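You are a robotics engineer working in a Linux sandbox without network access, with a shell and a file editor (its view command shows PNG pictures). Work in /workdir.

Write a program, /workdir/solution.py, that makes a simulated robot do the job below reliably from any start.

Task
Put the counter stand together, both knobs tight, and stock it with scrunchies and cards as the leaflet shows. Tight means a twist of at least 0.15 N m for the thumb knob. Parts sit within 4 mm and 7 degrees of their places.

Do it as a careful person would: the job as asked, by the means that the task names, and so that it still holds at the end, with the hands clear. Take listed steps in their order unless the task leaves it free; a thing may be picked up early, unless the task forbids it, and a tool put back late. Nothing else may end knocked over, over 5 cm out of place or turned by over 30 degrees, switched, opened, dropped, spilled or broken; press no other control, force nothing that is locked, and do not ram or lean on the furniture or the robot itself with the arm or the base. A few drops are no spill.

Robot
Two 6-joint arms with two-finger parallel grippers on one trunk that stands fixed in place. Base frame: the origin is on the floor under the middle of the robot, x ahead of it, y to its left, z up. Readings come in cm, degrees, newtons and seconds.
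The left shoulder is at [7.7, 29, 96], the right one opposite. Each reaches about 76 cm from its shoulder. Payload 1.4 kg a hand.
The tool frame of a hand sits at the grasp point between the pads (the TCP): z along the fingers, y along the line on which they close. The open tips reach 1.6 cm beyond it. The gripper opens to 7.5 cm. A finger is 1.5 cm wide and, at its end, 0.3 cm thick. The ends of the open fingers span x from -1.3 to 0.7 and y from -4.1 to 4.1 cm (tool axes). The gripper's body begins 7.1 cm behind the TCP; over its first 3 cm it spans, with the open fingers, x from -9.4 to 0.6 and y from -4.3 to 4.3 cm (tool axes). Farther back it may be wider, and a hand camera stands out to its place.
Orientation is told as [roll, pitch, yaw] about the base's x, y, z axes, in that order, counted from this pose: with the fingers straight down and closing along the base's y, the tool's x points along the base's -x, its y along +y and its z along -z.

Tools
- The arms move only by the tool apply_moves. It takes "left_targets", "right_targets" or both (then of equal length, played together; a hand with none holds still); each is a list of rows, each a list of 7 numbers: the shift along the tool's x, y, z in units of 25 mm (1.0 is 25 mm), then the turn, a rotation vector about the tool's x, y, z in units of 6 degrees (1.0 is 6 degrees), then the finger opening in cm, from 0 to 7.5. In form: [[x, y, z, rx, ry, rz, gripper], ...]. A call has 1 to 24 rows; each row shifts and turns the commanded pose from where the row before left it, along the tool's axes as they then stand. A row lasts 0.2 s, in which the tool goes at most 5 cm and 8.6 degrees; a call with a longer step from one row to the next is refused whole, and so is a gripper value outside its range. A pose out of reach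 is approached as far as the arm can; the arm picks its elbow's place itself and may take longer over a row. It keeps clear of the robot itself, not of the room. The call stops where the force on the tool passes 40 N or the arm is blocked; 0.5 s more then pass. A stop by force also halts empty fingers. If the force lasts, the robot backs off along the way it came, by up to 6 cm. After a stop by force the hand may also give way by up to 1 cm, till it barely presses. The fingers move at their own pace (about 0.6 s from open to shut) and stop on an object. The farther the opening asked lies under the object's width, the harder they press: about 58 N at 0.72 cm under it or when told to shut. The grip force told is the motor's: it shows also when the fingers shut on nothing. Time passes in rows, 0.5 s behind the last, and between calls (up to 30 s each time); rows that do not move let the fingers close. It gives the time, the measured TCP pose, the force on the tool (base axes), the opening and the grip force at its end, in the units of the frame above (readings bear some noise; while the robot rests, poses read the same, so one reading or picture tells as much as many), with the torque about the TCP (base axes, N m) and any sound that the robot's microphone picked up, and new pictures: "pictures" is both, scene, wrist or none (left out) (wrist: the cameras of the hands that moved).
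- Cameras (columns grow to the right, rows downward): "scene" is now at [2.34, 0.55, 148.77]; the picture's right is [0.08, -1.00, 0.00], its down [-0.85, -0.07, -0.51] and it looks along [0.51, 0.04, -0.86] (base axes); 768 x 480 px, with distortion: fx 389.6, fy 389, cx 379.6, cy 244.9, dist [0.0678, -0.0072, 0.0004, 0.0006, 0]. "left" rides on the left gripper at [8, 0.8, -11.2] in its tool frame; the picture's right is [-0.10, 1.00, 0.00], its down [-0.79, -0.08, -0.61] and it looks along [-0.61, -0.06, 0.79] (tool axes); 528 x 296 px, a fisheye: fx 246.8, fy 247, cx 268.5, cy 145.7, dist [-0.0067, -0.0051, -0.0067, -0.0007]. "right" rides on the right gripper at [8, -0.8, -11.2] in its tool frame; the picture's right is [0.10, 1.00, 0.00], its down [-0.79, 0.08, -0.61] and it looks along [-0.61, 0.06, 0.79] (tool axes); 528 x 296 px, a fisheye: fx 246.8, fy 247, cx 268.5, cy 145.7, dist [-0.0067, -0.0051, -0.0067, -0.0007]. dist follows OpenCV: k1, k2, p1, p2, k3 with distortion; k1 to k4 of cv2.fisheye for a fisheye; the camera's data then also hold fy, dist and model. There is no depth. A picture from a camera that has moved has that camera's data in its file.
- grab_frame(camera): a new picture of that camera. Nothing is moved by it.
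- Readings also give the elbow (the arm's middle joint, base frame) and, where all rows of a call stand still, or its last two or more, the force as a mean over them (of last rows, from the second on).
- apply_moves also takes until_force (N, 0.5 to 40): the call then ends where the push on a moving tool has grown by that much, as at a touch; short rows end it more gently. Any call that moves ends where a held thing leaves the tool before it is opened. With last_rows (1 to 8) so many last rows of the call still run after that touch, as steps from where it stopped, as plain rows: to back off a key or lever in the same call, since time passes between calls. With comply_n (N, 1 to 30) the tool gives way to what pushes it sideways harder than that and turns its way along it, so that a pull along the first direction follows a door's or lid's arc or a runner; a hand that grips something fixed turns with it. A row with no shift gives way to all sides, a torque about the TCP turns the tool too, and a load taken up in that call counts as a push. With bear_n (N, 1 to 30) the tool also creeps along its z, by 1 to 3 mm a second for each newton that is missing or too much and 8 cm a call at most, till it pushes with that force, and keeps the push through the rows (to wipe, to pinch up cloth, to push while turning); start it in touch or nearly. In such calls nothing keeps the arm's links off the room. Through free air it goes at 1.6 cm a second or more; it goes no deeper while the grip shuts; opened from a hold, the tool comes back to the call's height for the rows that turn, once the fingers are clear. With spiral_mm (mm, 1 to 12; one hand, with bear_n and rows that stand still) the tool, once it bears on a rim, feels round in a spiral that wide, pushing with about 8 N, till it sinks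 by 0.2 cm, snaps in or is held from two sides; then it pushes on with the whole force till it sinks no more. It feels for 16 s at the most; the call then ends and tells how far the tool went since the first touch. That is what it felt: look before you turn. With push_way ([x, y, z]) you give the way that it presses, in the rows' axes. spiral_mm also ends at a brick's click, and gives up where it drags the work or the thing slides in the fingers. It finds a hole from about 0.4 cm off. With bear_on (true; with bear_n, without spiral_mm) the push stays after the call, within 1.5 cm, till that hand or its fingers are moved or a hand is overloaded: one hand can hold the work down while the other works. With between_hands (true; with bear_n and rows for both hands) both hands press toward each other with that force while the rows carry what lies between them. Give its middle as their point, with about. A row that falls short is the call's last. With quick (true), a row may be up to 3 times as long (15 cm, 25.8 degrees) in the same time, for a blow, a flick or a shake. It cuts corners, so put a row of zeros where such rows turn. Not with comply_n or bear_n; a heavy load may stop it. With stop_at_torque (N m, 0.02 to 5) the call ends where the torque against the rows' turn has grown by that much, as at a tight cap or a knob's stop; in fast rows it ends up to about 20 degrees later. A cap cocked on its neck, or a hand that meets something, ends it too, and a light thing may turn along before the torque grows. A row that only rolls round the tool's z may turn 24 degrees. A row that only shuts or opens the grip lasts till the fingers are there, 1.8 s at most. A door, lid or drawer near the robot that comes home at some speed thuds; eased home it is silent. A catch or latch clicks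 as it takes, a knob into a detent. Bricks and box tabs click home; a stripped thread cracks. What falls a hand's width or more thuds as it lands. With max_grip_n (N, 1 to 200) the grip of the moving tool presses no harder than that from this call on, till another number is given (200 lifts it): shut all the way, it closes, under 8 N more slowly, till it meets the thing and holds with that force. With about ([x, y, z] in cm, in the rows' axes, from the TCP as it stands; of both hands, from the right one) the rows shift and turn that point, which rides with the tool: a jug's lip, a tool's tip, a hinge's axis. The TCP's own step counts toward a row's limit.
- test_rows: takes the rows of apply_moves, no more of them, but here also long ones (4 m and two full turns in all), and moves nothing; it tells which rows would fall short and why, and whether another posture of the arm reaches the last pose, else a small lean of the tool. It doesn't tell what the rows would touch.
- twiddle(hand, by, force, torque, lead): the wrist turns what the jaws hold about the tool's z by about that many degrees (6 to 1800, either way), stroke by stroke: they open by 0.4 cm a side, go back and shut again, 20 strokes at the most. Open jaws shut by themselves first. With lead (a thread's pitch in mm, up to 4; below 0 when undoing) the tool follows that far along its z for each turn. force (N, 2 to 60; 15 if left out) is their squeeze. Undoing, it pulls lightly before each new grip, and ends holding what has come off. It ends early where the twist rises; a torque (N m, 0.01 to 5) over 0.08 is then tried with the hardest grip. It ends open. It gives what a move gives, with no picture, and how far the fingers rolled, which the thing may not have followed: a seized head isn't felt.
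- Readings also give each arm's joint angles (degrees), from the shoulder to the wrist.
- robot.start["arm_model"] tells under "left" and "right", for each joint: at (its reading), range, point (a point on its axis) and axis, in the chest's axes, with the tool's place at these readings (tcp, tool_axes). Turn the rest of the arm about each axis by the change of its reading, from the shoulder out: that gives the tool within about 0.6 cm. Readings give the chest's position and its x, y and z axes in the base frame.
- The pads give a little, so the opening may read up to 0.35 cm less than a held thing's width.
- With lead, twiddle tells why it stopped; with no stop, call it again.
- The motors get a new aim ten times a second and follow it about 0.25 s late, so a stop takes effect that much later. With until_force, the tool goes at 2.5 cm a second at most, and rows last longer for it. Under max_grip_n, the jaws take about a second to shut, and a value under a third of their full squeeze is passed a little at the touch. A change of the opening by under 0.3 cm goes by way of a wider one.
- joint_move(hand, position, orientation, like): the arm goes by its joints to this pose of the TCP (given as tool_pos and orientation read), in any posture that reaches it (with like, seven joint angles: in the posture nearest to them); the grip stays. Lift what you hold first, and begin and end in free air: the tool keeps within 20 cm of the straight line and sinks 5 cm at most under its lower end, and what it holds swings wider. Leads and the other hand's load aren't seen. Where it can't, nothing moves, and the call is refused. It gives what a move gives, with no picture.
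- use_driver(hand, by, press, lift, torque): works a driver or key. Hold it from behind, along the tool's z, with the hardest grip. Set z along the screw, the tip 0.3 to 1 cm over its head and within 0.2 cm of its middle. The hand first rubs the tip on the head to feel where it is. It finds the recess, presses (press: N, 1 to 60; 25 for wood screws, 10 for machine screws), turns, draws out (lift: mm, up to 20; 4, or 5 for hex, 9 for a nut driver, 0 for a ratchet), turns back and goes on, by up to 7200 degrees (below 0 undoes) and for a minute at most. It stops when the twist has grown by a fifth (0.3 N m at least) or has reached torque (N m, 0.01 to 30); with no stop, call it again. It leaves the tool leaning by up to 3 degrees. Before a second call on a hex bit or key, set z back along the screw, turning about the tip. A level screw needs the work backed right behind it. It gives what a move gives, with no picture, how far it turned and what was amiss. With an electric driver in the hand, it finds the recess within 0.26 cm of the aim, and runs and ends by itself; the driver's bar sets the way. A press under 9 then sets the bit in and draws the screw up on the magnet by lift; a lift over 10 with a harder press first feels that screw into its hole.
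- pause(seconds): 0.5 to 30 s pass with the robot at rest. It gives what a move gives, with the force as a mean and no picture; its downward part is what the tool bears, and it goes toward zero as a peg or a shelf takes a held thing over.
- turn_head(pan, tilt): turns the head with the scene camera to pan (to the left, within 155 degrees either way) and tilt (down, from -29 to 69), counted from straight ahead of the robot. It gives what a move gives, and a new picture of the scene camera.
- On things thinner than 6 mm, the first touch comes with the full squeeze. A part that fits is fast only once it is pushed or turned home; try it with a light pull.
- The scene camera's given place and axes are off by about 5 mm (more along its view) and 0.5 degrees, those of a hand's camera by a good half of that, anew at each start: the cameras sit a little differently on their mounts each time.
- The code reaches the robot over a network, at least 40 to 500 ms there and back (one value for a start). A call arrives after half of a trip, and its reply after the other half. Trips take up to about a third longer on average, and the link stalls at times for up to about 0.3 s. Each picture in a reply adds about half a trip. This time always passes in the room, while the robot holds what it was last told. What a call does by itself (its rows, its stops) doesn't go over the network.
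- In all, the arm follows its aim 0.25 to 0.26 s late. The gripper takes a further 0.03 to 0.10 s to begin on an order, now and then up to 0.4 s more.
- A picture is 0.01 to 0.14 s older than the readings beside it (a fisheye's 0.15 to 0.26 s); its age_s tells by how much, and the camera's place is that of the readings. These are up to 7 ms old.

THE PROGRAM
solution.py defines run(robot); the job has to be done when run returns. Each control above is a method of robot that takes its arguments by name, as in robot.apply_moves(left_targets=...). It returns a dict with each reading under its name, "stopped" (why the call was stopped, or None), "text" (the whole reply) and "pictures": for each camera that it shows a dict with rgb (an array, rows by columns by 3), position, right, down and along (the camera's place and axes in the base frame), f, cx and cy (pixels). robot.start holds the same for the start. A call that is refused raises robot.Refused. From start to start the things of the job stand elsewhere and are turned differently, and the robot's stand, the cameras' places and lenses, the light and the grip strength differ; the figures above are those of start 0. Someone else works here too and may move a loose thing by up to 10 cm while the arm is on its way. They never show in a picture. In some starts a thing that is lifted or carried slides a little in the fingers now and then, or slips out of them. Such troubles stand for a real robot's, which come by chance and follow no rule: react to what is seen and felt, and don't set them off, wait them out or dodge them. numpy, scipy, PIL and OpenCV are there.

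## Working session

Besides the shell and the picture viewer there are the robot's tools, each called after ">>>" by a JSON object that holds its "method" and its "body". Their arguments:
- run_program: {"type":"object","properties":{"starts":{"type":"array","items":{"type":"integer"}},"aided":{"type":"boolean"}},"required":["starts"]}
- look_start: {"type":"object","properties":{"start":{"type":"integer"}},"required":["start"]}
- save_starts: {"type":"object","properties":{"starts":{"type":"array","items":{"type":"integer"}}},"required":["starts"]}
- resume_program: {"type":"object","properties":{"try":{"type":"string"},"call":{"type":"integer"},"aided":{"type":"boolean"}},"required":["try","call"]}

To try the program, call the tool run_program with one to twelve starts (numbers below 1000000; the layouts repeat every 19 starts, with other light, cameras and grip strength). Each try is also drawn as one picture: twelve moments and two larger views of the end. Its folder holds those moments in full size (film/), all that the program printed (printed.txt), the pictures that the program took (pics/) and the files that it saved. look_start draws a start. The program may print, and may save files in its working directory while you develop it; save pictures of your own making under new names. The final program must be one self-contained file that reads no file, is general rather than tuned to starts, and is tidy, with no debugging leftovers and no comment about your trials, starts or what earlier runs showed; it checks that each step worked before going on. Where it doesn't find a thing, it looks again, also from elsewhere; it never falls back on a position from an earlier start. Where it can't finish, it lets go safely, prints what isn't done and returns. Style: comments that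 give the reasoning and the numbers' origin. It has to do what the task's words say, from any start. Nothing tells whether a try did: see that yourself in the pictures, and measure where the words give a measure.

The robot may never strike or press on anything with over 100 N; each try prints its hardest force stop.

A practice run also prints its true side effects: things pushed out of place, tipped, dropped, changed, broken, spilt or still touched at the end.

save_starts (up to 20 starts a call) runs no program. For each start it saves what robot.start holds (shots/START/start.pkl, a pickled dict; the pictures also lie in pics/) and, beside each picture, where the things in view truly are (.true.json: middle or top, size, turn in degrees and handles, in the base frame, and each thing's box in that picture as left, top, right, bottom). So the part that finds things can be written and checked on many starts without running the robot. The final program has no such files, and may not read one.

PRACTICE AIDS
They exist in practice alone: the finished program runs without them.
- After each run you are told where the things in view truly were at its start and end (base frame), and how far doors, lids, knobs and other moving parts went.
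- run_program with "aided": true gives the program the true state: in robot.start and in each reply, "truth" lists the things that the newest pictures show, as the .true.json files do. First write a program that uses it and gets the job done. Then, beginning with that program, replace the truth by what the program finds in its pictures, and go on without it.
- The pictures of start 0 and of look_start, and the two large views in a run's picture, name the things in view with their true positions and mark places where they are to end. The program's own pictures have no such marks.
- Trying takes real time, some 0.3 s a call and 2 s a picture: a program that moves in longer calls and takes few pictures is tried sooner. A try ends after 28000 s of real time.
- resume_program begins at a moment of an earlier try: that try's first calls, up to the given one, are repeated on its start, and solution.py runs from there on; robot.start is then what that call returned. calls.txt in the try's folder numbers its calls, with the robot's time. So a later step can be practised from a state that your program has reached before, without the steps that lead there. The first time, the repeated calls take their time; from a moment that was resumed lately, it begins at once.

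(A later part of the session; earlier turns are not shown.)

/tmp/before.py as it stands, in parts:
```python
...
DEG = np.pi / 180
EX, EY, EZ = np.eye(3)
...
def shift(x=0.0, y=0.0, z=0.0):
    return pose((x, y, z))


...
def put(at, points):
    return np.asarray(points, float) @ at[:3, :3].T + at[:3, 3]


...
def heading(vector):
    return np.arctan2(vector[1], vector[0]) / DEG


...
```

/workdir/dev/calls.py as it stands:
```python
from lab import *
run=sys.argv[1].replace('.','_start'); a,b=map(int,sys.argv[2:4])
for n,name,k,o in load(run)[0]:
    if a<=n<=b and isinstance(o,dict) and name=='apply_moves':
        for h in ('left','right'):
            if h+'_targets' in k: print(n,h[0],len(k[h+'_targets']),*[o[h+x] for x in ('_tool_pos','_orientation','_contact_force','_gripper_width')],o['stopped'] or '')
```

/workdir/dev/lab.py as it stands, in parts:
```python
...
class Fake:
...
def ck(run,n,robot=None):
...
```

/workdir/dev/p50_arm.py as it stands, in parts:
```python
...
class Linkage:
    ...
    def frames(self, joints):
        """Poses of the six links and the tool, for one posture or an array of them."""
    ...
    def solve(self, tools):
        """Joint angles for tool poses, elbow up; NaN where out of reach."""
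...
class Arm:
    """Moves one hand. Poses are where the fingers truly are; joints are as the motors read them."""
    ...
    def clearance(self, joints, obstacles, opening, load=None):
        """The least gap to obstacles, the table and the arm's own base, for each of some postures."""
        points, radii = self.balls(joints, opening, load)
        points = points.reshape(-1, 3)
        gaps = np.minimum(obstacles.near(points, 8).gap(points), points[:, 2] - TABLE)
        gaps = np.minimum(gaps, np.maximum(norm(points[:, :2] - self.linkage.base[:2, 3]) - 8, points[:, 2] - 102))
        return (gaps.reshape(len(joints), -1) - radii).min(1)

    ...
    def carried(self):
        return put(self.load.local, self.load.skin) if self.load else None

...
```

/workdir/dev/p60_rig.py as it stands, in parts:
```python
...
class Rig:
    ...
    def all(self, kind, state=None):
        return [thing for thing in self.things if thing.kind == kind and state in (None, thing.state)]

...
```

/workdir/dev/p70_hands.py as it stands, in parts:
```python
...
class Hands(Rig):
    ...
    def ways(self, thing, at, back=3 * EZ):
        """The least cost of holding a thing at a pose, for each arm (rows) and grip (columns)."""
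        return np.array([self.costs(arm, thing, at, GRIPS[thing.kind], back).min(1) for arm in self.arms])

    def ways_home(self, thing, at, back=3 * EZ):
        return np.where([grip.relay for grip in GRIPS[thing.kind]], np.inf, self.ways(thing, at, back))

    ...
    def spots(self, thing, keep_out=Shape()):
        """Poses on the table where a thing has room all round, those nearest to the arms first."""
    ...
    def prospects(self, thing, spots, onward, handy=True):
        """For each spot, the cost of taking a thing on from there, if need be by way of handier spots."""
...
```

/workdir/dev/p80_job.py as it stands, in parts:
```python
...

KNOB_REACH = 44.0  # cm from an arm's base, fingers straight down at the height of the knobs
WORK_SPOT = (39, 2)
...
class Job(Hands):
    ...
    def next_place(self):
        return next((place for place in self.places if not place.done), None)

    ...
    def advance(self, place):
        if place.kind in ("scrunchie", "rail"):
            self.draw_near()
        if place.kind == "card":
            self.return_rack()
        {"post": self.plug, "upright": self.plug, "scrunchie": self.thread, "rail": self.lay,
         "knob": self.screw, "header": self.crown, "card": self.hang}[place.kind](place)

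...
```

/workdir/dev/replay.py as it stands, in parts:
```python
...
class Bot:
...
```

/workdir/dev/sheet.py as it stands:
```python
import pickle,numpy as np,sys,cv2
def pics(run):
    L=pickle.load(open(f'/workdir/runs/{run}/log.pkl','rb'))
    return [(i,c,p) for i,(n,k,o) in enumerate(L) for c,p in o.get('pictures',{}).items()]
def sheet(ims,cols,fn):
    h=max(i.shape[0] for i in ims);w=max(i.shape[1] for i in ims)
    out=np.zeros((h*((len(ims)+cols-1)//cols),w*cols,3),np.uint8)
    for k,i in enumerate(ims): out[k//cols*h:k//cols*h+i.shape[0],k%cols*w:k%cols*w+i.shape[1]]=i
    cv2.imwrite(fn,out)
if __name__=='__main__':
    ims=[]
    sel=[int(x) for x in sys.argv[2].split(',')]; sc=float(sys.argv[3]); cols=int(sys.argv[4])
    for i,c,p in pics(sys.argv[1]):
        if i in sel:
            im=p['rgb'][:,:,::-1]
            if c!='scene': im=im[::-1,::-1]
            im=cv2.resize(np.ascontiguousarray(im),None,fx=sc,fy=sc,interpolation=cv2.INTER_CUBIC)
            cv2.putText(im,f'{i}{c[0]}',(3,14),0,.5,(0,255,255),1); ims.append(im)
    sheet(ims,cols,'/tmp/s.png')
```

```bash
cd /workdir/dev; cat p70_hands.py; python3 calls.py 060.206 943 976 | cut -c1-250
```

```text
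# ---------------------------------------------------------------- taking and putting

class Grip:
    """A way to hold a thing: the tool's pose in the thing's axes, and how much it is disliked."""

    def __init__(self, at, width, opening, cost=0.0, force=200, relay=False):
        self.at, self.width, self.opening, self.cost, self.force = at, width, opening, cost, force
        self.relay = relay  # good only for moving the thing about the table


def pads(point, yaw, tilt, depth, roll=0.0):
    """The tool with the pads' middle line through a point, the tips `depth` cm beyond it."""
    return pose(point) @ tool_axes(yaw, tilt, roll) @ shift(0.15 + 0.25 * min(depth, 1.5), 0, depth - 1.55)


GRIPS = {
    "post": [Grip(pads((0, 0, 7.3), 0, tilt, 1.3), 1.6, 4.0, abs(tilt - 10) / 60) for tilt in range(-30, 76, 15)]
    + [Grip(pads((0, 0, 7.3), 0, tilt, 0.5), 1.6, 3.6, 1.5) for tilt in (60, 70, 80, 90)],
    "upright": [Grip(pads((0, 0, height), 0, tilt, 0.5), 1.55, 3.6, abs(tilt - 80) / 20 + abs(height - 10) / 3)
                for tilt in (52, 60, 67, 75, 82, 90, 100, 110) for height in (7, 8.5, 10, 11.5, 13)],
    "scrunchie": [Grip(pads((0, 0, 0.7), 0, tilt, 0.25), 5.3, WIDE, abs(tilt - 20) / 40, 15)
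                  for tilt in (-15, 0, 10, 20, 28, 35, 40)],
    "knob": [Grip(pads((0, 0, 1.4), 0, tilt, 1.0 - tilt / 60), 2.5, 4.4, abs(tilt - 14) / 3, 30, relay=tilt > 25)
             for tilt in (0, 14, 25, 35, 45)],
    "rail": [Grip(pads((0, y, 1.3), yaw, tilt, 0.85), 2.4, 4.2, abs(y) / 4 + abs(tilt) / 40)
             for y in (-5.2, 0, 5.2) for yaw in (-90, 90) for tilt in (-15, 0, 15, 30)]
    + [Grip(pads((0, 0, 2.4), yaw, tilt, 0.45), 1.2, 2.8, 12, relay=True)  # by its ridge
       for yaw in (-90, 90) for tilt in (0, 25)],
    "header": [Grip(pads((0, y, 5.0), 90, tilt, 1.0), 0.2, 2.2, abs(y) / 3)
               for y in (0, -3) for tilt in (25, 32, 40, 48)],
    "card": [Grip(pads((0, 0, 7.3), 0, tilt, 0.8), 4.4, 6.0, abs(tilt - 35) / 10, 20) for tilt in (20, 28, 35, 45, 55)]
    + [Grip(pads((0, 0, height), 0, tilt, -0.2, roll), 4.4, 6.0, 12, 20, relay=roll > 0 or height < 7)  # as it lies
       for height in (1.2, 3.2, 5.3, 7.3) for tilt in range(48, 133, 14) for roll in (0, 180)],
}
for choices in GRIPS.values():  # between close neighbours the fingers open less
    choices += [Grip(grip.at, grip.width, grip.width + 0.8, grip.cost + 4, grip.force, grip.relay) for grip in choices]
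SPINS = {"post": 24, "upright": 4, "scrunchie": 24, "knob": 24}


class Hands(Rig):
    def spins(self, thing):
        """The turns about its own axis that leave a thing as it was."""
        count = SPINS.get(thing.kind, 1)
        return np.array([turn(EZ, 360 * i / count) for i in range(count)])

    def costs(self, arm, thing, at, grips, back=3 * EZ):
        """How awkward each grip (rows) is at each spin (columns) of a thing's pose; inf if impossible."""
        tools = np.array([at @ self.spins(thing) @ grip.at for grip in grips])
        joints = arm.joints_for(np.array([tools, pose(back) @ tools]))
        leeway = arm.leeway(joints).min(0)
        gap, brushing = np.zeros(leeway.shape), np.zeros(leeway.shape, bool)
        low = sum((self.all(kind, "loose") for kind in ("upright", "scrunchie", "knob", "rail", "plinth", "rack")), [])
        obstacles, firm = (self.solids([thing, *but]).near(at[None, :3, 3], 45) for but in ((), low))
        for opening in {grip.opening for grip in grips}:
            able = (leeway > 2) & np.array([[grip.opening == opening] for grip in grips])
            if able.any():
                gap[able] = np.minimum(arm.clearance(joints[0][able], obstacles, opening),
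                                       arm.clearance(joints[1][able], obstacles, opening) - 0.3)
                able &= (gap > -0.4) & (gap < 0.1)
            if able.any():  # if need be, a finger may brush a low, loose thing
                brushing[able] = arm.clearance(joints[0][able], firm, opening) > 0.1
        awkward = 6 / np.maximum(leeway, 1) + 0.25 / np.maximum(gap, 0.01) + 0.3 * abs(joints[0, ..., 4:]).sum(-1)
        for tool in arm.dead_ends:
            awkward += 40 * (abs(pose(back) @ tools - tool) < (0.1, 0.1, 0.1, 1)).all((-1, -2))
        return np.where((gap > 0.1) | brushing, awkward + [[grip.cost / 2] for grip in grips], np.inf)

    def ways(self, thing, at, back=3 * EZ):
        """The least cost of holding a thing at a pose, for each arm (rows) and grip (columns)."""
        return np.array([self.costs(arm, thing, at, GRIPS[thing.kind], back).min(1) for arm in self.arms])

    def ways_home(self, thing, at, back=3 * EZ):
        return np.where([grip.relay for grip in GRIPS[thing.kind]], np.inf, self.ways(thing, at, back))

    def best_spin(self, arm, at, back=3 * EZ):
        """The cost and the spin at which an arm best brings its load, as it holds it, to a pose."""
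        grip = Grip(inv(arm.load.local), arm.hold.width, min(arm.hold.width + 1.2, WIDE))
        costs = self.costs(arm, arm.load, at, [grip], back)[0]
        return costs.min(), self.spins(arm.load)[costs.argmin()]

    def look(self, arms, *things):
        """Pictures from some hands (None is the head). Tells whether the last thing is there; None if it is hidden."""
        fits = []
        for arm in arms:
            view = self.view(arm)
            self.register(view, things)
            fits.append([self.observe(view, thing) for thing in things][-1])
        return any(fit.good for fit in fits) if max(fit.due for fit in fits) > 5 else None

    def close_in(self, arm, thing, at, opening, back=EZ, right_of_way=True):
        """Brings the open fingers round a thing, to the pose `at` in its axes."""
        arm.travel(pose(4 * back) @ thing.at @ at, opening, right_of_way)
        arm.way_out = 4 * back
        for _ in range(3):
            before = thing.centre
            there = self.look([arm], thing)
            if not there and thing.state == "loose":  # a card seen edge on is there if its rack is
                there = self.look([arm, None], thing.parent or thing)
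                if there is False:
                    raise self.lose(thing.parent or thing, "is not where it was")
            if norm((pose(2 * back) @ thing.at @ at - arm.at)[:3, 3]) < 0.4 and norm(thing.centre - before) < 0.3:
                break
            arm.line(pose(3 * back) @ thing.at @ at)
            arm.home_in(pose(2 * back) @ thing.at @ at, back, within=0.15)
        arm.line(thing.at @ at, 0.6)

    def pick(self, thing, onward):
        """Picks a thing up, in the way that is best together with the costs of its onward way."""
        costs = self.ways(thing, thing.at, 4 * EZ) + onward
        arm, grip = np.unravel_index(costs.argmin(), costs.shape)
        arm, grip = self.arms[arm], GRIPS[thing.kind][grip]
        spin = self.spins(thing)[self.costs(arm, thing, thing.at, [grip], 4 * EZ).argmin()]
        self.close_in(arm, thing, spin @ grip.at, grip.opening)
        if thing.kind == "card" and not thing.parent:  # it lies so low that the fingertips have to be on the table
            arm.touch_down(shift(z=-0.3) @ thing.at @ grip.at)
        # The pads centre and square the thing; what is off in their own plane stays off.
        off = twist_to(thing.at @ spin @ grip.at, arm.at) * (1, 0, 1, 0, 1, 0)
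        arm.grip(0, max_grip_n=grip.force)
        if abs(arm.width - grip.width) > 0.4 + 3 * thing.rough:
            arm.grip(grip.opening)
            arm.line(shift(z=4) @ arm.at)
            thing.fallen = True  # it may have been knocked over, now or before
            raise self.lose(thing, "was missed by the fingers")
        thing.local, thing.state, thing.fallen = inv(moved(grip.at, off)), "held", False
        arm.load, arm.hold = thing, grip
        thing.attach(arm.tool, thing.local, thing.jolt(0.1, 1.5) + spread(0.03, 0.5))
        arm.line(shift(z=3) @ arm.at)
        return arm

    def release(self, arm, base=None, back=3 * EZ):
        """Lets go of the load, on a part of the stand or on the table, and draws the hand back."""
        thing, arm.load = arm.load, None
        thing.state = "home" if base else "loose"
        thing.attach(base, inv(base.at) @ thing.at if base else thing.at, spread(0.15, 1.5))
        arm.grip(min(arm.width + 1.2, WIDE))
        arm.line(pose(back) @ arm.at)
        arm.way_out = None

    def spots(self, thing, keep_out=Shape()):
        """Poses on the table where a thing has room all round, those nearest to the arms first."""
        grid = np.array(list(itertools.product(range(24, 70, 2), range(-70, 71, 2), [TABLE + 0.5])))
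        reach = np.sort([norm((grid - arm.linkage.base[:3, 3])[:, :2]) for arm in self.arms], 0)
        corners = put(self.plinth.at, self.plinth.shape.corners())
        behind_the_stand = solid(None, np.r_[corners, corners + 60 * EX])
        obstacles, found = self.solids([thing]) + keep_out + behind_the_stand, []
        lying = shift(*-put(thing.rests[0], thing.middle)[:2]) @ thing.rests[0]
        for yaw in [0] if thing.round else range(-180, 180, 30):
            points = (grid[:, None] + put(turn(EZ, yaw) @ lying, thing.skin) * (1, 1, 0)).reshape(-1, 3)
            room = np.minimum(obstacles.gap(points), 1.5 - self.table.gap(points)).reshape(len(grid), -1).min(1)
            rank = np.where((room > 2.5) & (reach[0] < 62), reach.mean(0) - 5 * np.minimum(room, 5), np.inf)
            for _ in range(50 if thing.round else 8):
                best = rank.argmin()
                if rank[best] < np.inf:
                    found.append((rank[best], shift(*grid[best, :2], TABLE) @ turn(EZ, yaw) @ lying))
                    rank[norm(grid - grid[best]) < (6 if thing.round else 11)] = np.inf
        return [at for _, at in sorted(found, key=lambda pair: pair[0])]

    def prospects(self, thing, spots, onward, handy=True):
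        """For each spot, the cost of taking a thing on from there, if need be by way of handier spots."""
        there = np.reshape([self.ways(thing, at, 4 * EZ) for at in spots], (-1, *onward.shape))
        costs = np.where(handy, (there + onward).min((1, 2)), np.inf)
        for _ in range(2):
            onward = (there + costs[:, None, None] + 10).min(0, initial=np.inf)
            costs = np.minimum(costs, (there + onward).min((1, 2)))
        return costs

    def put_down(self, arm, spots):
        """Sets the load down at the first of some spots that the arm reaches."""
        thing = arm.load
        for at in spots:
            cost, spin = self.best_spin(arm, shift(z=0.3) @ at)
            if cost < np.inf:
                arm.travel(shift(z=3) @ at @ spin @ inv(thing.local))
                thing.loosen(thing.jolt(0.2, 3))
                self.look([arm], thing)
                tool = at @ spin @ inv(thing.local)
                arm.line(tool, 0.5)
                # Far out the height may be a centimetre off, and a knob tips over if it drops that far.
                arm.touch_down(tool)
                self.release(arm)
                at = shift(*(thing.centre - put(at, thing.middle))[:2]) @ at
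                thing.attach(None, at, thing.sliding(at, 0.3, 2))
                if self.observe(self.view(arm), thing).match < (0.7 if thing.round else 0.5):
                    self.study(thing)
                return
        raise Trouble(f"no room to put the {thing} down")

    def set_aside(self, thing, spots, prospects):
        """Moves a thing to that one of some spots which is best together with its prospects."""
        here = self.ways(thing, thing.at, 4 * EZ)
        there = [self.ways(thing, at, 4 * EZ) for at in spots]
        costs = np.array([(here + ways).min() for ways in there]) + prospects
        if not np.isfinite(costs).any():
            raise Trouble(f"no way to move the {thing}")
        self.put_down(self.pick(thing, there[costs.argmin()]), [spots[i] for i in costs.argsort()])

    def rake(self, ring):
        """Draws a scrunchie that is too far to grip nearer, with the shut fingertips in its hole."""
        arm = self.nearest(ring)
        out, obstacles = unit((ring.centre - arm.linkage.base[:3, 3]) * (1, 1, 0)), self.solids([ring])
        strokes = [put(turn(EZ, aside), -8 * out) for aside in (0, 20, -20, 40, -40)]
        stroke = max(strokes, key=lambda way: min(obstacles.gap(ring.centre + np.outer((0.5, 1), way)).min(), 5))
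        for short, tilt, roll in itertools.product((0.2, 0.6, 1, 1.5, 2), (40, 46, 52, 58), (90, -90)):
            tool = pads(ring.centre - short * out - 0.4 * EZ, heading(out), tilt, 0, roll)
            joints = arm.joints_for(np.array([tool, shift(z=4) @ tool, pose(stroke) @ tool]))
            if arm.leeway(joints).min() > 1 and arm.clearance(joints, obstacles, 0).min() > -0.1:
                self.close_in(arm, ring, inv(ring.at) @ tool, 0.3)
                arm.line(pose(stroke) @ arm.at, 0.5)
                arm.line(shift(z=4) @ arm.at)
                ring.attach(None, pose(0.9 * stroke) @ ring.at, ring.jolt(1.5, 1))
                if not self.look([arm], ring):
                    raise self.lose(ring, "did not come along")
                return
        raise Trouble(f"the {ring} is out of reach")

    def fetch(self, things, goal, back):
        """Brings one of some things to `back` short of a goal. Returns the arm and the spin there."""
        for arm in self.arms:
            if arm.load and (arm.load not in things or self.best_spin(arm, goal, back)[0] == np.inf):
                self.put_down(arm, self.spots(arm.load))
        for _ in range(6):
            for arm in self.arms:
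                if arm.load:
                    spin = self.best_spin(arm, goal, back)[1]
                    arm.travel(pose(back) @ goal @ spin @ inv(arm.load.local))
                    return arm, spin
            onward = self.ways_home(things[0], goal, back)
            costs = [(self.ways(thing, thing.at, 4 * EZ) + onward).min() for thing in things]
            if min(costs) < np.inf:
                self.pick(things[np.argmin(costs)], onward)
                continue
            costs = [self.ways(thing, thing.at, 4 * EZ).min() for thing in things]
            thing = things[np.argmin(costs)]
            if min(costs) == np.inf and thing.kind == "scrunchie":
                self.rake(thing)
            else:
                spots = self.spots(thing)
                self.set_aside(thing, spots, self.prospects(thing, spots, onward))
        raise Trouble(f"no way to bring the {things[0]} to its place")
944 r 24 [57.32, -46.8, 101.05] [0.5, -38.9, -15.9] [-3.8, 3.1, -1.0] 5.98 
945 r 9 [60.11, -45.95, 85.83] [0.6, -39.2, -15.7] [-0.4, 0.2, 2.5] 5.98 
947 r 3 [60.08, -46.02, 84.67] [0.5, -38.1, -16.2] [-7.4, 1.6, -0.4] 5.98 
948 r 7 [60.12, -46.13, 83.75] [0.4, -38.6, -15.9] [-0.5, 0.1, 2.5] 5.98 
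949 r 7 [60.06, -46.04, 83.48] [0.9, -38.5, -16.0] [0.8, 1.1, 1.6] 5.98 
951 r 5 [60.04, -45.84, 81.41] [0.7, -37.9, -15.8] [-3.1, 0.3, 1.9] 5.98 
952 r 1 [60.11, -45.85, 81.32] [0.1, -38.1, -15.6] [-4.4, 0.7, 2.4] 4.35 
953 r 4 [60.09, -45.9, 84.0] [0.1, -37.8, -15.6] [7.5, -2.0, -2.2] 4.35 
954 r 24 [55.22, -64.52, 142.98] [165.5, -49.7, 149.5] [-7.2, 5.0, -7.3] 4.35 
955 r 24 [0.4, -53.66, 159.97] [133.5, -28.5, 84.8] [1.2, -0.2, 1.5] 4.35 
956 r 24 [-6.92, -41.07, 156.12] [105.4, -19.8, 110.9] [-0.8, 0.0, -7.7] 4.35 
958 r 24 [29.49, -60.7, 115.35] [-45.0, -26.6, 19.3] [2.4, -2.2, 4.4] 4.35 
959 r 9 [26.42, -45.55, 101.73] [3.4, -24.0, 17.7] [0.6, -0.9, 1.3] 4.35 
961 r 24 [34.64, 3.17, 90.64] [-1.8, -34.7, -0.2] [-0.4, 0.7, 2.7] 5.98 
963 r 10 [34.7, 8.33, 90.98] [-2.3, -41.3, 0.6] [-0.2, 0.3, 1.3] 5.98 
965 r 4 [35.75, 8.38, 91.29] [-2.3, -41.5, 0.5] [-3.0, -5.2, -0.7] 5.98 
967 r 7 [36.54, 8.18, 91.09] [-2.5, -41.6, 0.4] [-3.9, -4.2, -0.9] 5.98 
968 r 7 [36.47, 8.18, 90.87] [-2.4, -41.7, 0.4] [-3.6, -4.1, -1.0] 5.98 
969 r 7 [38.11, 8.13, 90.95] [-2.2, -41.3, 0.6] [-3.1, -4.7, -0.3] 5.98 
971 r 3 [38.16, 8.32, 90.92] [-1.7, -41.6, 0.2] [-3.2, -3.4, -0.5] 5.98 
972 r 1 [38.17, 8.38, 90.78] [-1.8, -41.5, 0.1] [-3.4, -5.9, -0.9] 7.16 
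973 r 4 [35.71, 8.63, 90.67] [-1.7, -41.3, 0.4] [3.4, 4.0, 0.1] 7.16 
974 r 3 [34.79, 8.4, 90.48] [-1.9, -34.5, -0.3] [-4.3, -8.7, -2.2] 6.27 
```

```bash
cd /workdir/dev; cat replay.py; cat t_121.py; cat lab.py | head -80; cat /workdir/runs/060_start276/debug.txt | cut -c1-200 | tail -40; ls /workdir/runs/060_start276/ /workdir/runs/060_start206 | head -80
```

```text
"""Runs a try's own solution.py on its logged replies. side(ns) may patch it first."""
import pickle,glob,cv2,os,io,contextlib,numpy as np
class Done(BaseException): pass
class Bot:
    class Refused(Exception): pass
    def __init__(s,run,last=10**9):
        s.d='/workdir/runs/'+run; s.L=pickle.load(open(s.d+'/log.pkl','rb'))[0]; s.i=0; s.last=last
        nums=sorted({int(f.split('/')[-1].split('_')[0]) for f in glob.glob(s.d+'/pics/*.png')})
        ent=[e[0] for e in s.L if isinstance(e[3],dict) and e[3].get('pictures')]
        s.fn=dict(zip(ent[::-1],nums[::-1])); s.start=s.reply('start')
    def reply(s,name):
        if s.i>=len(s.L): raise Done('end')
        n,nm,k,o=s.L[s.i]; s.i+=1
        if nm!=name or n>s.last: raise Done(f'diverged {n} {nm} {name}')
        if not isinstance(o,dict): raise s.Refused(o)
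        if o.get('pictures'): o={**o,'pictures':{c:{**p,'rgb':cv2.imread(f'{s.d}/pics/{s.fn[n]:03d}_{c}.png')[:,:,::-1].copy()} for c,p in o['pictures'].items()}}
        return o
    def __getattr__(s,name): return lambda **k: s.reply(name)
def replay(run,side=None,last=10**9):
    ns={'__name__':'sol'}; exec(compile(open(f'/workdir/runs/{run}/solution.py').read(),'sol','exec'),ns)
    ns['DEV']['dir']=None; ns['dbg']=lambda *a:None
    if side: side(ns)
    bot=Bot(run,last); why='returned'
    try:
        with contextlib.redirect_stdout(io.StringIO()):
            job=ns['JOB']=ns['Job'](ns['Rec'](bot)); job.work()
    except Done as e: why=str(e)
    return ns,why,bot
from lab import *
dbg=print; checkpoint=hook=lambda *a:None
class F(Fake):
    def __getattr__(s,n): 
        def f(**k): raise KeyError('call '+n)
        return f
def ci(s,arm,thing,at,opening,back=EZ,**k):
    g=arm.reach(pose(4*back)@thing.at@at); arm.opening=opening; print('close_in',arm.side,thing,opening,(g/DEG).round(),'corners',len(arm.route(g,s.obstacles(arm)))); raise KeyError
Job.close_in=ci
for run,n,tip in (('058_start121',864,0),('058_start129',926,1),('058_start129',926,2),('058_start129',926,3)):
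    job=ck(run,n,F())
    if tip:
        c=job.things[4]; c.local=c.local@shift(z=2.2)@turn(EX,33 if tip<3 else -33)@shift(z=-1.2)
    if tip>1: job.rack_stood=None
    try: job.advance(job.next_place())
    except KeyError: pass
    except Trouble as e: print(e)
import sys,pickle,glob,json,time
sys.path.insert(0,'/workdir/dev')
from sheet import sheet
for f in sorted(glob.glob('/workdir/dev/p[0-9][0-9]_*.py')): exec(compile(open(f).read(),f,'exec'))
np.set_printoptions(precision=2,suppress=True,linewidth=200)
def draw(view,items,sc=1.0,label='',crop=None):
    im=cv2.resize(view.rgb[:,:,::-1].astype(np.uint8),None,fx=sc,fy=sc,interpolation=cv2.INTER_CUBIC)
    for shape,at,col in items:
        o=Outline(view,shape,at,Shape())
        for p in o.pixels:
            x,y=np.rint((p+.5)*sc-.5).astype(int); im[y:y+1+(sc>2),x:x+1+(sc>2)]=col
    if crop is not None:
        (x,y),w,h=crop; im=cv2.getRectSubPix(im,(int(w*sc),int(h*sc)),(float(x*sc),float(y*sc)))
    if view.fisheye: im=im[::-1,::-1]
    im=np.ascontiguousarray(im); cv2.putText(im,label,(3,14),0,.5,(0,255,255),1)
    return im
def true_pose(t):
    n=t['name'];c=np.array(t['centre'])
    if 'upright' in n: return pose(c)@turn(EZ,t['yaw']+180)@turn(EY,90)@shift(z=-8.6)
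    return shift(c[0],c[1],t['foot_top_z'][0])@turn(EZ,t['yaw']+90)
def rect(v,T,xs,ys,ppc,label=''):
    """picture of the plane z=0 of frame T; x to the right, y up; grid ticks each cm"""
    X,Y=np.meshgrid(np.arange(xs[0],xs[1],1/ppc),np.arange(ys[1],ys[0],-1/ppc))
    im=cv2.remap(v.rgb,v.project(put(T,np.dstack([X,Y,0*X]))).astype(np.float32),None,cv2.INTER_CUBIC).clip(0,255).astype(np.uint8)[:,:,::-1].copy()
    for x in range(int(np.ceil(xs[0])),int(xs[1])+1):
        for y in range(int(np.ceil(ys[0])),int(ys[1])+1):
            cv2.circle(im,(int(round((x-xs[0])*ppc)),int(round((ys[1]-y)*ppc))),2 if x%5==0 and y%5==0 else 1,(0,0,255) if x==0 or y==0 else (255,0,0),-1)
    cv2.putText(im,label,(3,14),0,.5,(0,255,255),1)
    return im
def load(run):
    return pickle.load(open(glob.glob(f'/workdir/runs/{run}')[0]+'/log.pkl','rb'))
def reading(o,h):
    return pose(o[h+'_tool_pos'],Rotation.from_euler('xyz',o[h+'_orientation'],degrees=True).as_matrix())@tool_axes(0)
def track(L,h):
    """yields n, commanded poses of the call, reading"""
    aim=None
    for n,name,k,o in L:
        if not isinstance(o,dict): continue
        if name=='joint_move' and k['hand']==h:
            aim=pose(k['position'],Rotation.from_euler('xyz',k['orientation'],degrees=True).as_matrix())@tool_axes(0); yield n,[aim],reading(o,h),o
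        elif name=='apply_moves' and h+'_targets' in k and aim is not None:
            A=[]
            for r in k[h+'_targets']:
                aim=moved(aim,np.r_[np.array(r[:3])*2.5,np.array(r[3:6])*6*DEG]); A.append(aim)
            yield n,A,reading(o,h),o
class Fake:
    Refused=Exception
def ck(run,n,robot=None):
    class U(pickle.Unpickler):
        def persistent_load(s,i): return robot if i=='robot' else globals()[i]
    job=U(open(glob.glob(f'/workdir/runs/{run}')[0]+f'/ck{n}.pkl','rb')).load()
    for t in job.things:
        for k,v in vars(Thing(Filter(),t.kind,t.colour)).items():
            if k in ('coloured','plain','skin','rests','middle') or k not in vars(t): setattr(t,k,v)
    for a in job.arms: a.dead_ends=vars(a).get("dead_ends",[])
    return job
def pic(run,n,cam=None):
    d=glob.glob(f'/workdir/runs/{run}')[0]; L=load(run)[0]
    o=[e[3] for e in L if e[0]==n and isinstance(e[3],dict)][0]; cam=cam or list(o['pictures'])[0]
    nums=sorted({int(f.split('/')[-1].split('_')[0]) for f in glob.glob(d+'/pics/*.png')})
    ent=[e[0] for e in L if isinstance(e[3],dict) and e[3].get('pictures')]
    fn=dict(zip(ent[::-1],nums[::-1]))[n]
    return {**o['pictures'][cam],'rgb':cv2.imread(f'{d}/pics/{fn:03d}_{cam}.png')[:,:,::-1]}
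def explain(view,shape,at,cover,sc=4,w=140,h=70,label=''):
    o=Outline(view,shape,at,cover); e=o.edges(2.5); off,tr=e[:2]
    im=cv2.resize(view.rgb[:,:,::-1].astype(np.uint8),None,fx=sc,fy=sc,interpolation=cv2.INTER_CUBIC)
    for i,(p,n,a,t) in enumerate(zip(o.pixels,o.normals,off,tr)):
        P=lambda p: tuple(np.rint((p+.5)*sc-.5).astype(int))
        if t>.15: cv2.line(im,P(p),P(p+a*n),(0,255,255),1)
        cv2.circle(im,P(p),1,(255,0,0) if t>.15 and abs(a)<1.3 else (0,200,0) if len(e)>2 and e[2][i]>.5 else (0,0,255),-1)
    c=(o.pixels.min(0)+o.pixels.max(0))/2
    im=cv2.getRectSubPix(im,(int(w*sc),int(h*sc)),(float(c[0]*sc),float(c[1]*sc)))
    im=np.ascontiguousarray(im[::-1,::-1] if view.fisheye else im); cv2.putText(im,label,(3,14),0,.5,(0,255,255),1)
    return im
def pics(run):
    d=glob.glob(f'/workdir/runs/{run}')[0]; L=load(run)[0]
    nums=sorted({int(f.split('/')[-1].split('_')[0]) for f in glob.glob(d+'/pics/*.png')})
    ent=[e[0] for e in L if isinstance(e[3],dict) and e[3].get('pictures')]
    fn=dict(zip(ent[::-1],nums[::-1]))
    for n,name,k,o in L:
[24 66s] CHECKPOINT left wood post
[46 113s] stood 1.05
[47 116s] wiggled 1.94
[50 118s] seen 1.75 [-0.01 -0.05  0.05 -0.1   1.12  1.49]
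[54 122s] CHECKPOINT right wood post
[75 164s] stood 1.78
[76 167s] wiggled 2.02
[79 168s] seen 1.69 [-0.12 -0.02  0.11  1.    3.6  -2.78]
[86 186s] CHECKPOINT left white upright
[110 236s] stood 1.3
[111 240s] wiggled 1.95
[114 241s] seen 1.92 [-0.06  0.07 -0.12  1.2  -0.39  1.04]
[118 247s] CHECKPOINT right white upright
[127 266s] TROUBLE the white upright slipped out
[138 292s] fallen white upright [38.18 19.59 74.74] [ 0.05 -1.    0.  ] [([51.0, -8.5, 83.4], [74.8, 92.0], -4.0), ([38.9, 19.0, 74.8], [74.0, 75.6], -107.0)]
[138 292s] CHECKPOINT right white upright
[138 292s] TROUBLE no way to move the white upright
[140 303s] CHECKPOINT right white upright
[140 303s] TROUBLE no way to move the white upright
[141 303s] CHECKPOINT right white upright
[141 303s] TROUBLE no way to move the white upright
[142 303s] CHECKPOINT right white upright
[142 303s] TROUBLE no way to move the white upright
[142 303s] CHECKPOINT end
[142 303s] cpu 77.65
/workdir/runs/060_start206:
calls.txt
ck1046.pkl
ck1049.pkl
ck1084.pkl
ck1086.pkl
ck1106.pkl
ck1109.pkl
ck1130.pkl
ck1132.pkl
ck116.pkl
ck153.pkl
ck23.pkl
ck250.pkl
ck270.pkl
ck278.pkl
ck295.pkl
ck313.pkl
ck334.pkl
ck369.pkl
ck411.pkl
ck52.pkl
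ck609.pkl
ck815.pkl
ck828.pkl
ck86.pkl
ck866.pkl
ck910.pkl
ck940.pkl
ck943.pkl
ck960.pkl
ck962.pkl
ck995.pkl
ck997.pkl
debug.txt
film
film.png
log.pkl
pics
printed.txt
solution.py

/workdir/runs/060_start276/:
calls.txt
ck118.pkl
ck138.pkl
ck140.pkl
ck141.pkl
ck142.pkl
ck24.pkl
ck54.pkl
ck86.pkl
debug.txt
film
film.png
log.pkl
pics
printed.txt
solution.py
```

```bash
cd /workdir/dev; cat > t_276.py <<'E'
from lab import *
dbg=print; checkpoint=hook=lambda *a:None
job=ck('060_start276',138,Fake())
for t in job.things: print(t,t.state,t.centre,round(heading(t.at[:,0])))
place=job.next_place(); print(place.name,place.at)
th=[t for t in job.all('upright') if t.state=='loose'][0]
print(th.at)
onward=job.ways_home(th,place.at,3*EZ)
here=job.ways(th,th.at,4*EZ)
np.set_printoptions(precision=0)
sh=lambda a: print(np.where(np.isfinite(a),a,0).reshape(2,2,8,5).transpose(2,0,1,3).reshape(8,-1))
print('onward');sh(onward);print('here');sh(here)
t0=time.time(); spots=job.spots(th); print(len(spots),time.time()-t0)
pr=job.prospects(th,spots,onward); print(time.time()-t0)
for at,p in zip(spots,pr):
    w=job.ways(th,at,4*EZ)
    print(put(at,th.middle)[:2],round(heading(at[:,2])),np.round(p),np.round((here+w).min()),np.isfinite(w).sum(1))
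E
OMP_NUM_THREADS=1 timeout 300 python3 t_276.py; python3 - <<'E'
import glob
print(sorted(glob.glob('/workdir/runs/060_start276/pics/*scene.png'))[-1])
E
```

```text
wood plinth loose [53.86  1.89 75.27] 174
wood rack loose [ 44.07 -30.54  74.92] -7
pink header loose [ 51.64 -31.42  77.62] -7
red card loose [ 42.68 -34.59  78.86] -7
orange card loose [ 37.18 -25.52  78.85] -7
green card loose [ 36.12 -33.81  78.86] -7
blue card loose [ 43.66 -26.26  78.86] -7
white rail loose [43.25 -5.48 74.81] 1
white upright loose [38.18 19.59 74.74] 3
white upright home [49.92 -9.25 82.17] -6
purple scrunchie loose [67.84 50.8  74.7 ] 0
pink scrunchie loose [38.83 36.22 74.7 ] 0
white scrunchie loose [31.3 51.6 74.7] 0
teal scrunchie loose [54.56 52.81 74.7 ] 0
yellow scrunchie loose [69.48 33.13 74.7 ] 0
white scrunchie loose [56.19 33.89 74.7 ] 0
pink knob loose [ 29.73 -25.96  75.25] 0
pink knob loose [26.62 -9.02 75.25] 0
wood post home [57.44 19.22 79.1 ] -6
wood post home [ 53.87 -15.82  79.14] 9
right white upright [[-0.99 -0.1   0.   52.24]
 [ 0.1  -0.99  0.   13.61]
 [ 0.    0.    1.   74.76]
 [ 0.    0.    0.    1.  ]]
[[ 0.37  0.93  0.05 37.83]
 [ 0.02  0.04 -1.   26.98]
 [-0.93  0.37  0.   74.73]
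 [ 0.    0.    0.    1.  ]]
onward
[[2. 1. 1. 1. 2. 4. 3. 3. 3. 4. 3. 3. 3. 4. 0. 5. 5. 5. 6. 0.]
 [2. 1. 1. 1. 2. 4. 3. 3. 3. 4. 2. 2. 2. 2. 2. 4. 4. 4. 4. 4.]
 [1. 1. 1. 1. 1. 3. 3. 3. 3. 3. 2. 2. 2. 2. 2. 4. 4. 4. 4. 4.]
 [1. 1. 1. 1. 1. 3. 3. 3. 3. 3. 2. 2. 1. 2. 2. 4. 4. 3. 4. 4.]
 [0. 2. 1. 1. 1. 0. 4. 3. 3. 3. 0. 2. 1. 1. 2. 0. 4. 3. 3. 4.]
 [0. 0. 0. 0. 0. 0. 0. 0. 0. 0. 0. 0. 2. 2. 2. 0. 0. 4. 4. 4.]
 [0. 0. 0. 0. 0. 0. 0. 0. 0. 0. 0. 0. 0. 0. 2. 0. 0. 0. 0. 4.]
 [0. 0. 0. 0. 0. 0. 0. 0. 0. 0. 0. 0. 0. 0. 0. 0. 0. 0. 0. 0.]]
here
[[0. 0. 0. 0. 0. 0. 0. 0. 0. 0. 0. 0. 0. 0. 0. 0. 0. 0. 0. 0.]
 [0. 0. 0. 0. 0. 0. 0. 0. 0. 0. 0. 0. 0. 0. 0. 0. 0. 0. 0. 0.]
 [0. 0. 0. 0. 0. 0. 0. 0. 0. 0. 0. 0. 0. 0. 0. 0. 0. 0. 0. 0.]
 [0. 0. 0. 0. 0. 0. 0. 0. 0. 0. 0. 0. 0. 0. 0. 0. 0. 0. 0. 0.]
 [0. 0. 0. 0. 0. 0. 0. 0. 0. 0. 0. 0. 0. 0. 0. 0. 0. 0. 0. 0.]
 [0. 0. 0. 0. 0. 0. 0. 0. 0. 0. 0. 0. 0. 0. 0. 0. 0. 0. 0. 0.]
 [0. 0. 0. 0. 0. 0. 0. 0. 0. 0. 0. 0. 0. 0. 0. 0. 0. 0. 0. 0.]
 [0. 0. 0. 0. 0. 0. 0. 0. 0. 0. 0. 0. 0. 0. 0. 0. 0. 0. 0. 0.]]
96 1.6871337890625
3.1341440677642822
[30.  6.] -90 2.0 inf [70  0]
[30.  6.] 90 4.0 inf [18 38]
[30. 18.] -90 2.0 inf [80  0]
[30. 18.] 90 2.0 inf [72  6]
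[34. 14.] -120 2.0 inf [80  0]
[34. 14.] 60 2.0 inf [80 10]
[34. 20.] 120 4.0 inf [18  0]
[36. 14.] 30 2.0 inf [68  6]
[34. 22.] -60 2.0 inf [78 24]
[30. 30.] -90 2.0 inf [80  0]
[30. 30.] 90 2.0 inf [80  0]
[36. 18.] -30 2.0 inf [62  0]
[38. 14.] -150 3.0 inf [60  0]
[38. 20.] 150 inf inf [0 0]
[36. 26.] 0 2.0 inf [66  0]
[32. -6.] -90 4.0 inf [32 32]
[32. -6.] 90 3.0 inf [ 0 70]
[38. 20.] -180 5.0 inf [ 0 16]
[38. 26.] -150 5.0 inf [4 0]
[38. 26.] 30 2.0 inf [70  0]
[36. 14.] 0 2.0 inf [62  4]
[42. 24.] -120 2.0 inf [80  0]
[42. 24.] 60 2.0 inf [80  0]
[32.  2.] 60 2.0 inf [80 38]
[42. 22.] -90 2.0 inf [78  0]
[42. 20.] 90 2.0 inf [74  0]
[34. 30.] -30 2.0 inf [74  0]
[32. 32.] 120 2.0 inf [74  0]
[ 28. -38.] -90 3.0 inf [ 0 80]
[32. 34.] -60 2.0 inf [80  0]
[ 28. -42.] 90 3.0 inf [ 0 62]
[ 36. -44.] 0 3.0 inf [ 0 66]
[36. 44.] 30 2.0 inf [60  0]
[32. 38.] -120 3.0 inf [38  0]
[32. 38.] 60 2.0 inf [80  0]
[ 36. -46.] -30 3.0 inf [ 0 60]
[38. 46.] -150 inf inf [0 0]
[ 38. -44.] -180 inf inf [0 0]
[ 38. -48.] -150 3.0 inf [ 0 68]
[ 38. -48.] 150 inf inf [0 0]
[36. 44.] 0 2.0 inf [64  0]
[ 36. -50.] 30 3.0 inf [ 0 76]
[ 34. -50.] 120 inf inf [0 0]
[ 32. -48.] -60 3.0 inf [ 0 70]
[48. 36.] 90 3.0 inf [79  0]
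[38. 44.] -180 inf inf [0 0]
[44. 44.] 120 2.0 inf [80  0]
[48. 36.] -120 4.0 inf [40  0]
[48. 36.] 60 3.0 inf [48  0]
[44. 46.] -60 3.0 inf [76  0]
[48. 38.] -90 3.0 inf [70  0]
[ 32. -48.] -120 3.0 inf [ 0 78]
[ 32. -50.] 60 3.0 inf [ 0 48]
[40. 52.] 90 3.0 inf [46  0]
[46. 28.] -180 inf inf [0 0]
[ 36. -56.] 0 3.0 inf [ 0 52]
[40. 50.] 60 3.0 inf [48  0]
[46. 46.] -30 3.0 inf [44  0]
[ 48. -46.] 0 5.0 inf [ 0 28]
[48. 46.] 150 5.0 inf [14  0]
[40. 54.] -90 3.0 inf [51  0]
[50. 44.] -180 inf inf [0 0]
[50. 44.] 0 16.0 inf [24  0]
[42. 52.] -120 inf inf [0 0]
[ 48. -48.] -30 6.0 inf [ 0 24]
[ 50. -46.] -180 inf inf [0 0]
[ 40. -56.] -180 inf inf [0 0]
[40. 56.] 120 4.0 inf [34  0]
[38. 58.] -60 3.0 inf [80  0]
[38. 58.] -30 3.0 inf [68  0]
[38. 58.] 150 3.0 inf [40  0]
[ 48. -50.] 30 4.0 inf [ 0 32]
[36. 60.] 0 3.0 inf [42  0]
[ 50. -48.] 150 inf inf [0 0]
[ 50. -50.] -150 4.0 inf [ 0 52]
[52. 42.] 30 16.0 inf [20  0]
[40. 60.] -180 inf inf [0 0]
[ 64. -34.] -120 7.0 inf [ 0 14]
[ 44. -50.] -60 4.0 inf [ 0 38]
[ 44. -50.] -120 3.0 inf [ 0 80]
[46. 58.] 30 17.0 inf [16  0]
[54. 42.] -150 inf inf [0 0]
[ 64. -36.] -60 inf inf [0 0]
[ 64. -36.] 60 inf inf [0 0]
[ 66. -34.] 30 inf inf [0 0]
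[ 66. -34.] 120 6.0 inf [ 0 12]
[ 60. -44.] -150 inf inf [0 0]
[ 66. -36.] -30 inf inf [0 0]
[ 46. -50.] 120 inf inf [0 0]
[48. 60.] -150 inf inf [0 0]
[ 60. -50.] -30 inf inf [0 0]
[ 64. -46.] 120 inf inf [0 0]
[ 62. -50.] 150 inf inf [0 0]
[ 64. -48.] -60 inf inf [0 0]
[58. 40.] 150 inf inf [0 0]
[ 66. -38.] 150 inf inf [0 0]
/workdir/runs/060_start276/pics/171_scene.png
```

```bash
cd /workdir/dev; cat > t_206.py <<'E'
from lab import *
from replay import Bot,Done
dbg=print; checkpoint=hook=lambda *a:None
tr=lambda *a:[]
rel=lambda *a:0
bot=Bot('060_start206'); bot.i=[e[0] for e in bot.L].index(944)
job=ck('060_start206',943,bot)
old=Arm.route
def route(s,goal,obs):
    t0=time.time(); c=old(s,goal,obs)
    st=s.linkage.read
    print('route',s.side,(st/DEG).round(),[(x/DEG).round() for x in c],round(time.time()-t0,1))
    if len(c)>2:
        pickle.dump((st,goal),open('/tmp/r.pkl','wb'))
        load,op=s.carried(),max(s.width,s.opening)
        print('ends',s.clearance(np.array([st,goal]),obs,op,load))
        print('straight',s.clearance(np.linspace(st,goal,30),obs,op,load))
        tools=s.linkage.frames(np.array([st,goal]))[-1]
        for e in (0,1):
            for up in (3,5.5,8,13,20):
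                c_=s.linkage.solve(shift(z=up)@tools[e]); print(e,up,(c_/DEG).round(),s.clearance(np.linspace((st,goal)[e],c_,8),obs,op,load) if not np.isnan(c_).any() else None)
        raise Done
    return c
Arm.route=route
try: job.advance(job.next_place())
except Done as e: print(e)
E
OMP_NUM_THREADS=1 timeout 300 python3 t_206.py
```

```text
route right [ 56.  26.   1.  44. -29.  52.] [array([ 62.,  23., -25.,  76., -31.,  58.]), array([-19.,  37., -35.,  49.,   2.,  -2.]), array([-17.,  45., -13.,  19.,   1.,  -1.])] 0.2
ends [1.33 1.95]
straight [ 1.33  0.4  -0.52 -0.55 -0.6  -0.98 -1.17 -0.98 -1.11 -1.5  -0.17  0.65  1.48  1.19  0.39  0.35  0.97  2.74  4.56  6.44  7.38  6.24  5.17  4.17  3.3   2.45  2.15  2.11  2.03  1.95]
0 3 [ 56.  25.  -4.  50. -29.  52.] [1.33 1.31 1.35 1.49 1.5  1.51 1.73 2.16]
0 5.5 [ 56.  24.  -9.  55. -29.  52.] [1.33 1.31 1.45 1.51 2.29 3.08 3.65 3.77]
0 8 [ 56.  25. -15.  61. -29.  52.] [1.33 1.43 1.46 2.57 3.5  3.65 4.47 5.62]
0 13 [ 56.  27. -30.  74. -29.  52.] [1.33 1.29 2.87 3.35 5.09 5.61 5.56 5.52]
0 20 [ 56.  nan  nan  nan -29.  52.] None
1 3 [-17.  43. -17.  25.   1.  -1.] [1.95 2.37 2.8  3.22 3.65 4.08 4.5  4.93]
1 5.5 [-17.  42. -20.  30.   1.  -1.] [1.95 2.72 3.5  4.28 5.07 5.85 6.64 7.42]
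1 8 [-17.  41. -25.  35.   1.  -1.] [1.95 3.07 4.2  5.34 6.48 7.63 8.36 8.52]
1 13 [-17.  42. -38.  47.   1.  -1.] [1.95 3.77 5.62 7.48 7.85 7.97 8.09 8.21]
1 20 [-17.  nan  nan  nan   1.  -1.] None
```

```bash
cd /workdir/dev; sed -i 's/if len(c)>2:/if s.load:/' t_206.py; OMP_NUM_THREADS=1 timeout 300 python3 t_206.py; sed -n 1,85p p30_parts.py | grep -n -i -A6 "upright" | head -70
```

```text
route right [ 56.  26.   1.  44. -29.  52.] [array([ 62.,  23., -25.,  76., -31.,  58.]), array([-19.,  37., -35.,  49.,   2.,  -2.]), array([-17.,  45., -13.,  19.,   1.,  -1.])] 0.2
route right [-17.  47. -14.  19.   1.  -1.] [array([-18.,  51., -28.,  29.,   1.,  -2.]), array([-25.,  44., -56.,  -0.,  -8., -12.]), array([-35.,  36., -63., -29., -17.,   8.]), array([-75.,  25., -57., -41., -35., -38.]), array([-46., -14., -63., -59., -84., -58.]), array([ 60.,  35., -46.,  80., -36.,  54.]), array([ 62.,  34., -10.,  45., -37.,  55.])] 1.0
ends [1.35 1.7 ]
straight [ 1.35  0.99  0.71  1.2   1.9   2.23  2.42  2.61  3.93  4.79  4.79  2.71  0.68 -1.21 -1.58 -0.85 -0.08 -0.79 -0.69  0.05 -1.15 -1.21 -1.05 -1.29 -1.23 -0.24 -0.55 -0.26  0.37  1.7 ]
0 3 [-17.  45. -17.  25.   1.  -1.] [1.35 1.78 2.2  2.63 3.06 3.16 3.45 3.45]
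0 5.5 [-17.  44. -21.  29.   1.  -1.] [1.35 2.13 2.91 3.34 3.58 4.01 4.02 4.03]
0 8 [-17.  43. -25.  35.   1.  -1.] [1.35 2.47 3.26 3.86 4.01 4.03 4.05 4.07]
0 13 [-17.  43. -38.  46.   1.  -1.] [1.35 3.15 4.   4.02 4.04 4.07 5.16 6.99]
0 20 [-17.  nan  nan  nan   1.  -1.] None
1 3 [ 62.  33. -15.  52. -37.  55.] [1.7  1.69 1.67 1.66 1.66 1.66 1.96 1.97]
1 5.5 [ 62.  33. -21.  57. -37.  55.] [1.7  1.64 1.59 1.84 1.9  1.92 1.95 2.  ]
1 8 [ 62.  34. -27.  63. -37.  55.] [1.7  1.56 1.76 1.83 1.85 1.89 2.14 2.09]
1 13 [ 62.  38. -46.  78. -37.  55.] [1.7  1.37 1.61 1.57 1.81 2.22 2.31 2.39]
1 20 [ 62.  nan  nan  nan -37.  55.] None

7:UPRIGHT_LENGTH, STUD_TIP, POST_LENGTH = 14.8, 17.2, 8.8
8:STUD = STUD_TIP - UPRIGHT_LENGTH
9-RAIL_TOP, RIDGE_TOP, SLOT_FLOOR = 1.6, 2.7, 1.7
10-HOOK_TIP, HOOK_HEIGHT = -6.6, 0.8
11-CARD_HEIGHT, CARD_HOLE, CARD_PLAY = 8.5, 6.45, 0.3  # the play is the hole's radius less the hook's
12-SQUARE_SOCKET, ROUND_SOCKET = (2.8, 11.5), (-1.8, 17.6)  # those on the left; the right ones mirror them
13:RAIL_SEAT = shift(SQUARE_SOCKET[0], 0, PLINTH_TOP - SOCKET_DEPTH + UPRIGHT_LENGTH)
14-
15-# From the leaflet: which hook takes which card, and the scrunchies on the left (1) and
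16-# the right (-1) post from the bottom up.
17-HOOKS = {"red": 7.8, "orange": 2.6, "green": -2.6, "blue": -7.8}
18-STACKS = {1: ("purple", "pink", "white"), -1: ("teal", "yellow", "white")}
19-
--
38:def upright_shape(colour):
39:    return (box(colour, (-0.77, 0.77), (-0.77, 0.77), (0, UPRIGHT_LENGTH))
40:            + turned("any", (0.28, UPRIGHT_LENGTH), (0.28, STUD_TIP)))
41-
42-
43-def rail_shape(colour):
44-    shape = box(colour, (-1.19, 1.19), (-13.08, 13.08), (0, RAIL_TOP))
45-    x, y, _ = shape.pieces[:, 0].T
46-    bare = (x > -1) | (abs(y[:, None] - list(HOOKS.values())).min(1) > 1.4)  # edges that no label covers
--
77:    "upright": (upright_shape, [rest(90, 0.8)]),
78-    "post": (lambda colour: turned(colour, (0.79, 0), (0.79, 8.25), (0.5, 8.7)), [rest(), rest(90, 0.8)]),
79-    "scrunchie": (lambda colour: turned(colour, (2.2, 0), (2.7, 0.45), (2.7, 0.95), (2.2, 1.4)), [rest()]),
80-    "knob": (knob_shape, [rest(), rest(90, 1.2), rest(50, 0.5)]),
81-    "header": (lambda colour: box(colour, (-0.1, 0.1), (-7, 7), (0, 6)), [rest(90, 0.1)]),
82-    "card": (card_shape, [rest(90, 0.4)]),  # its two faces are alike; it lies on its hair ties
83-}
```

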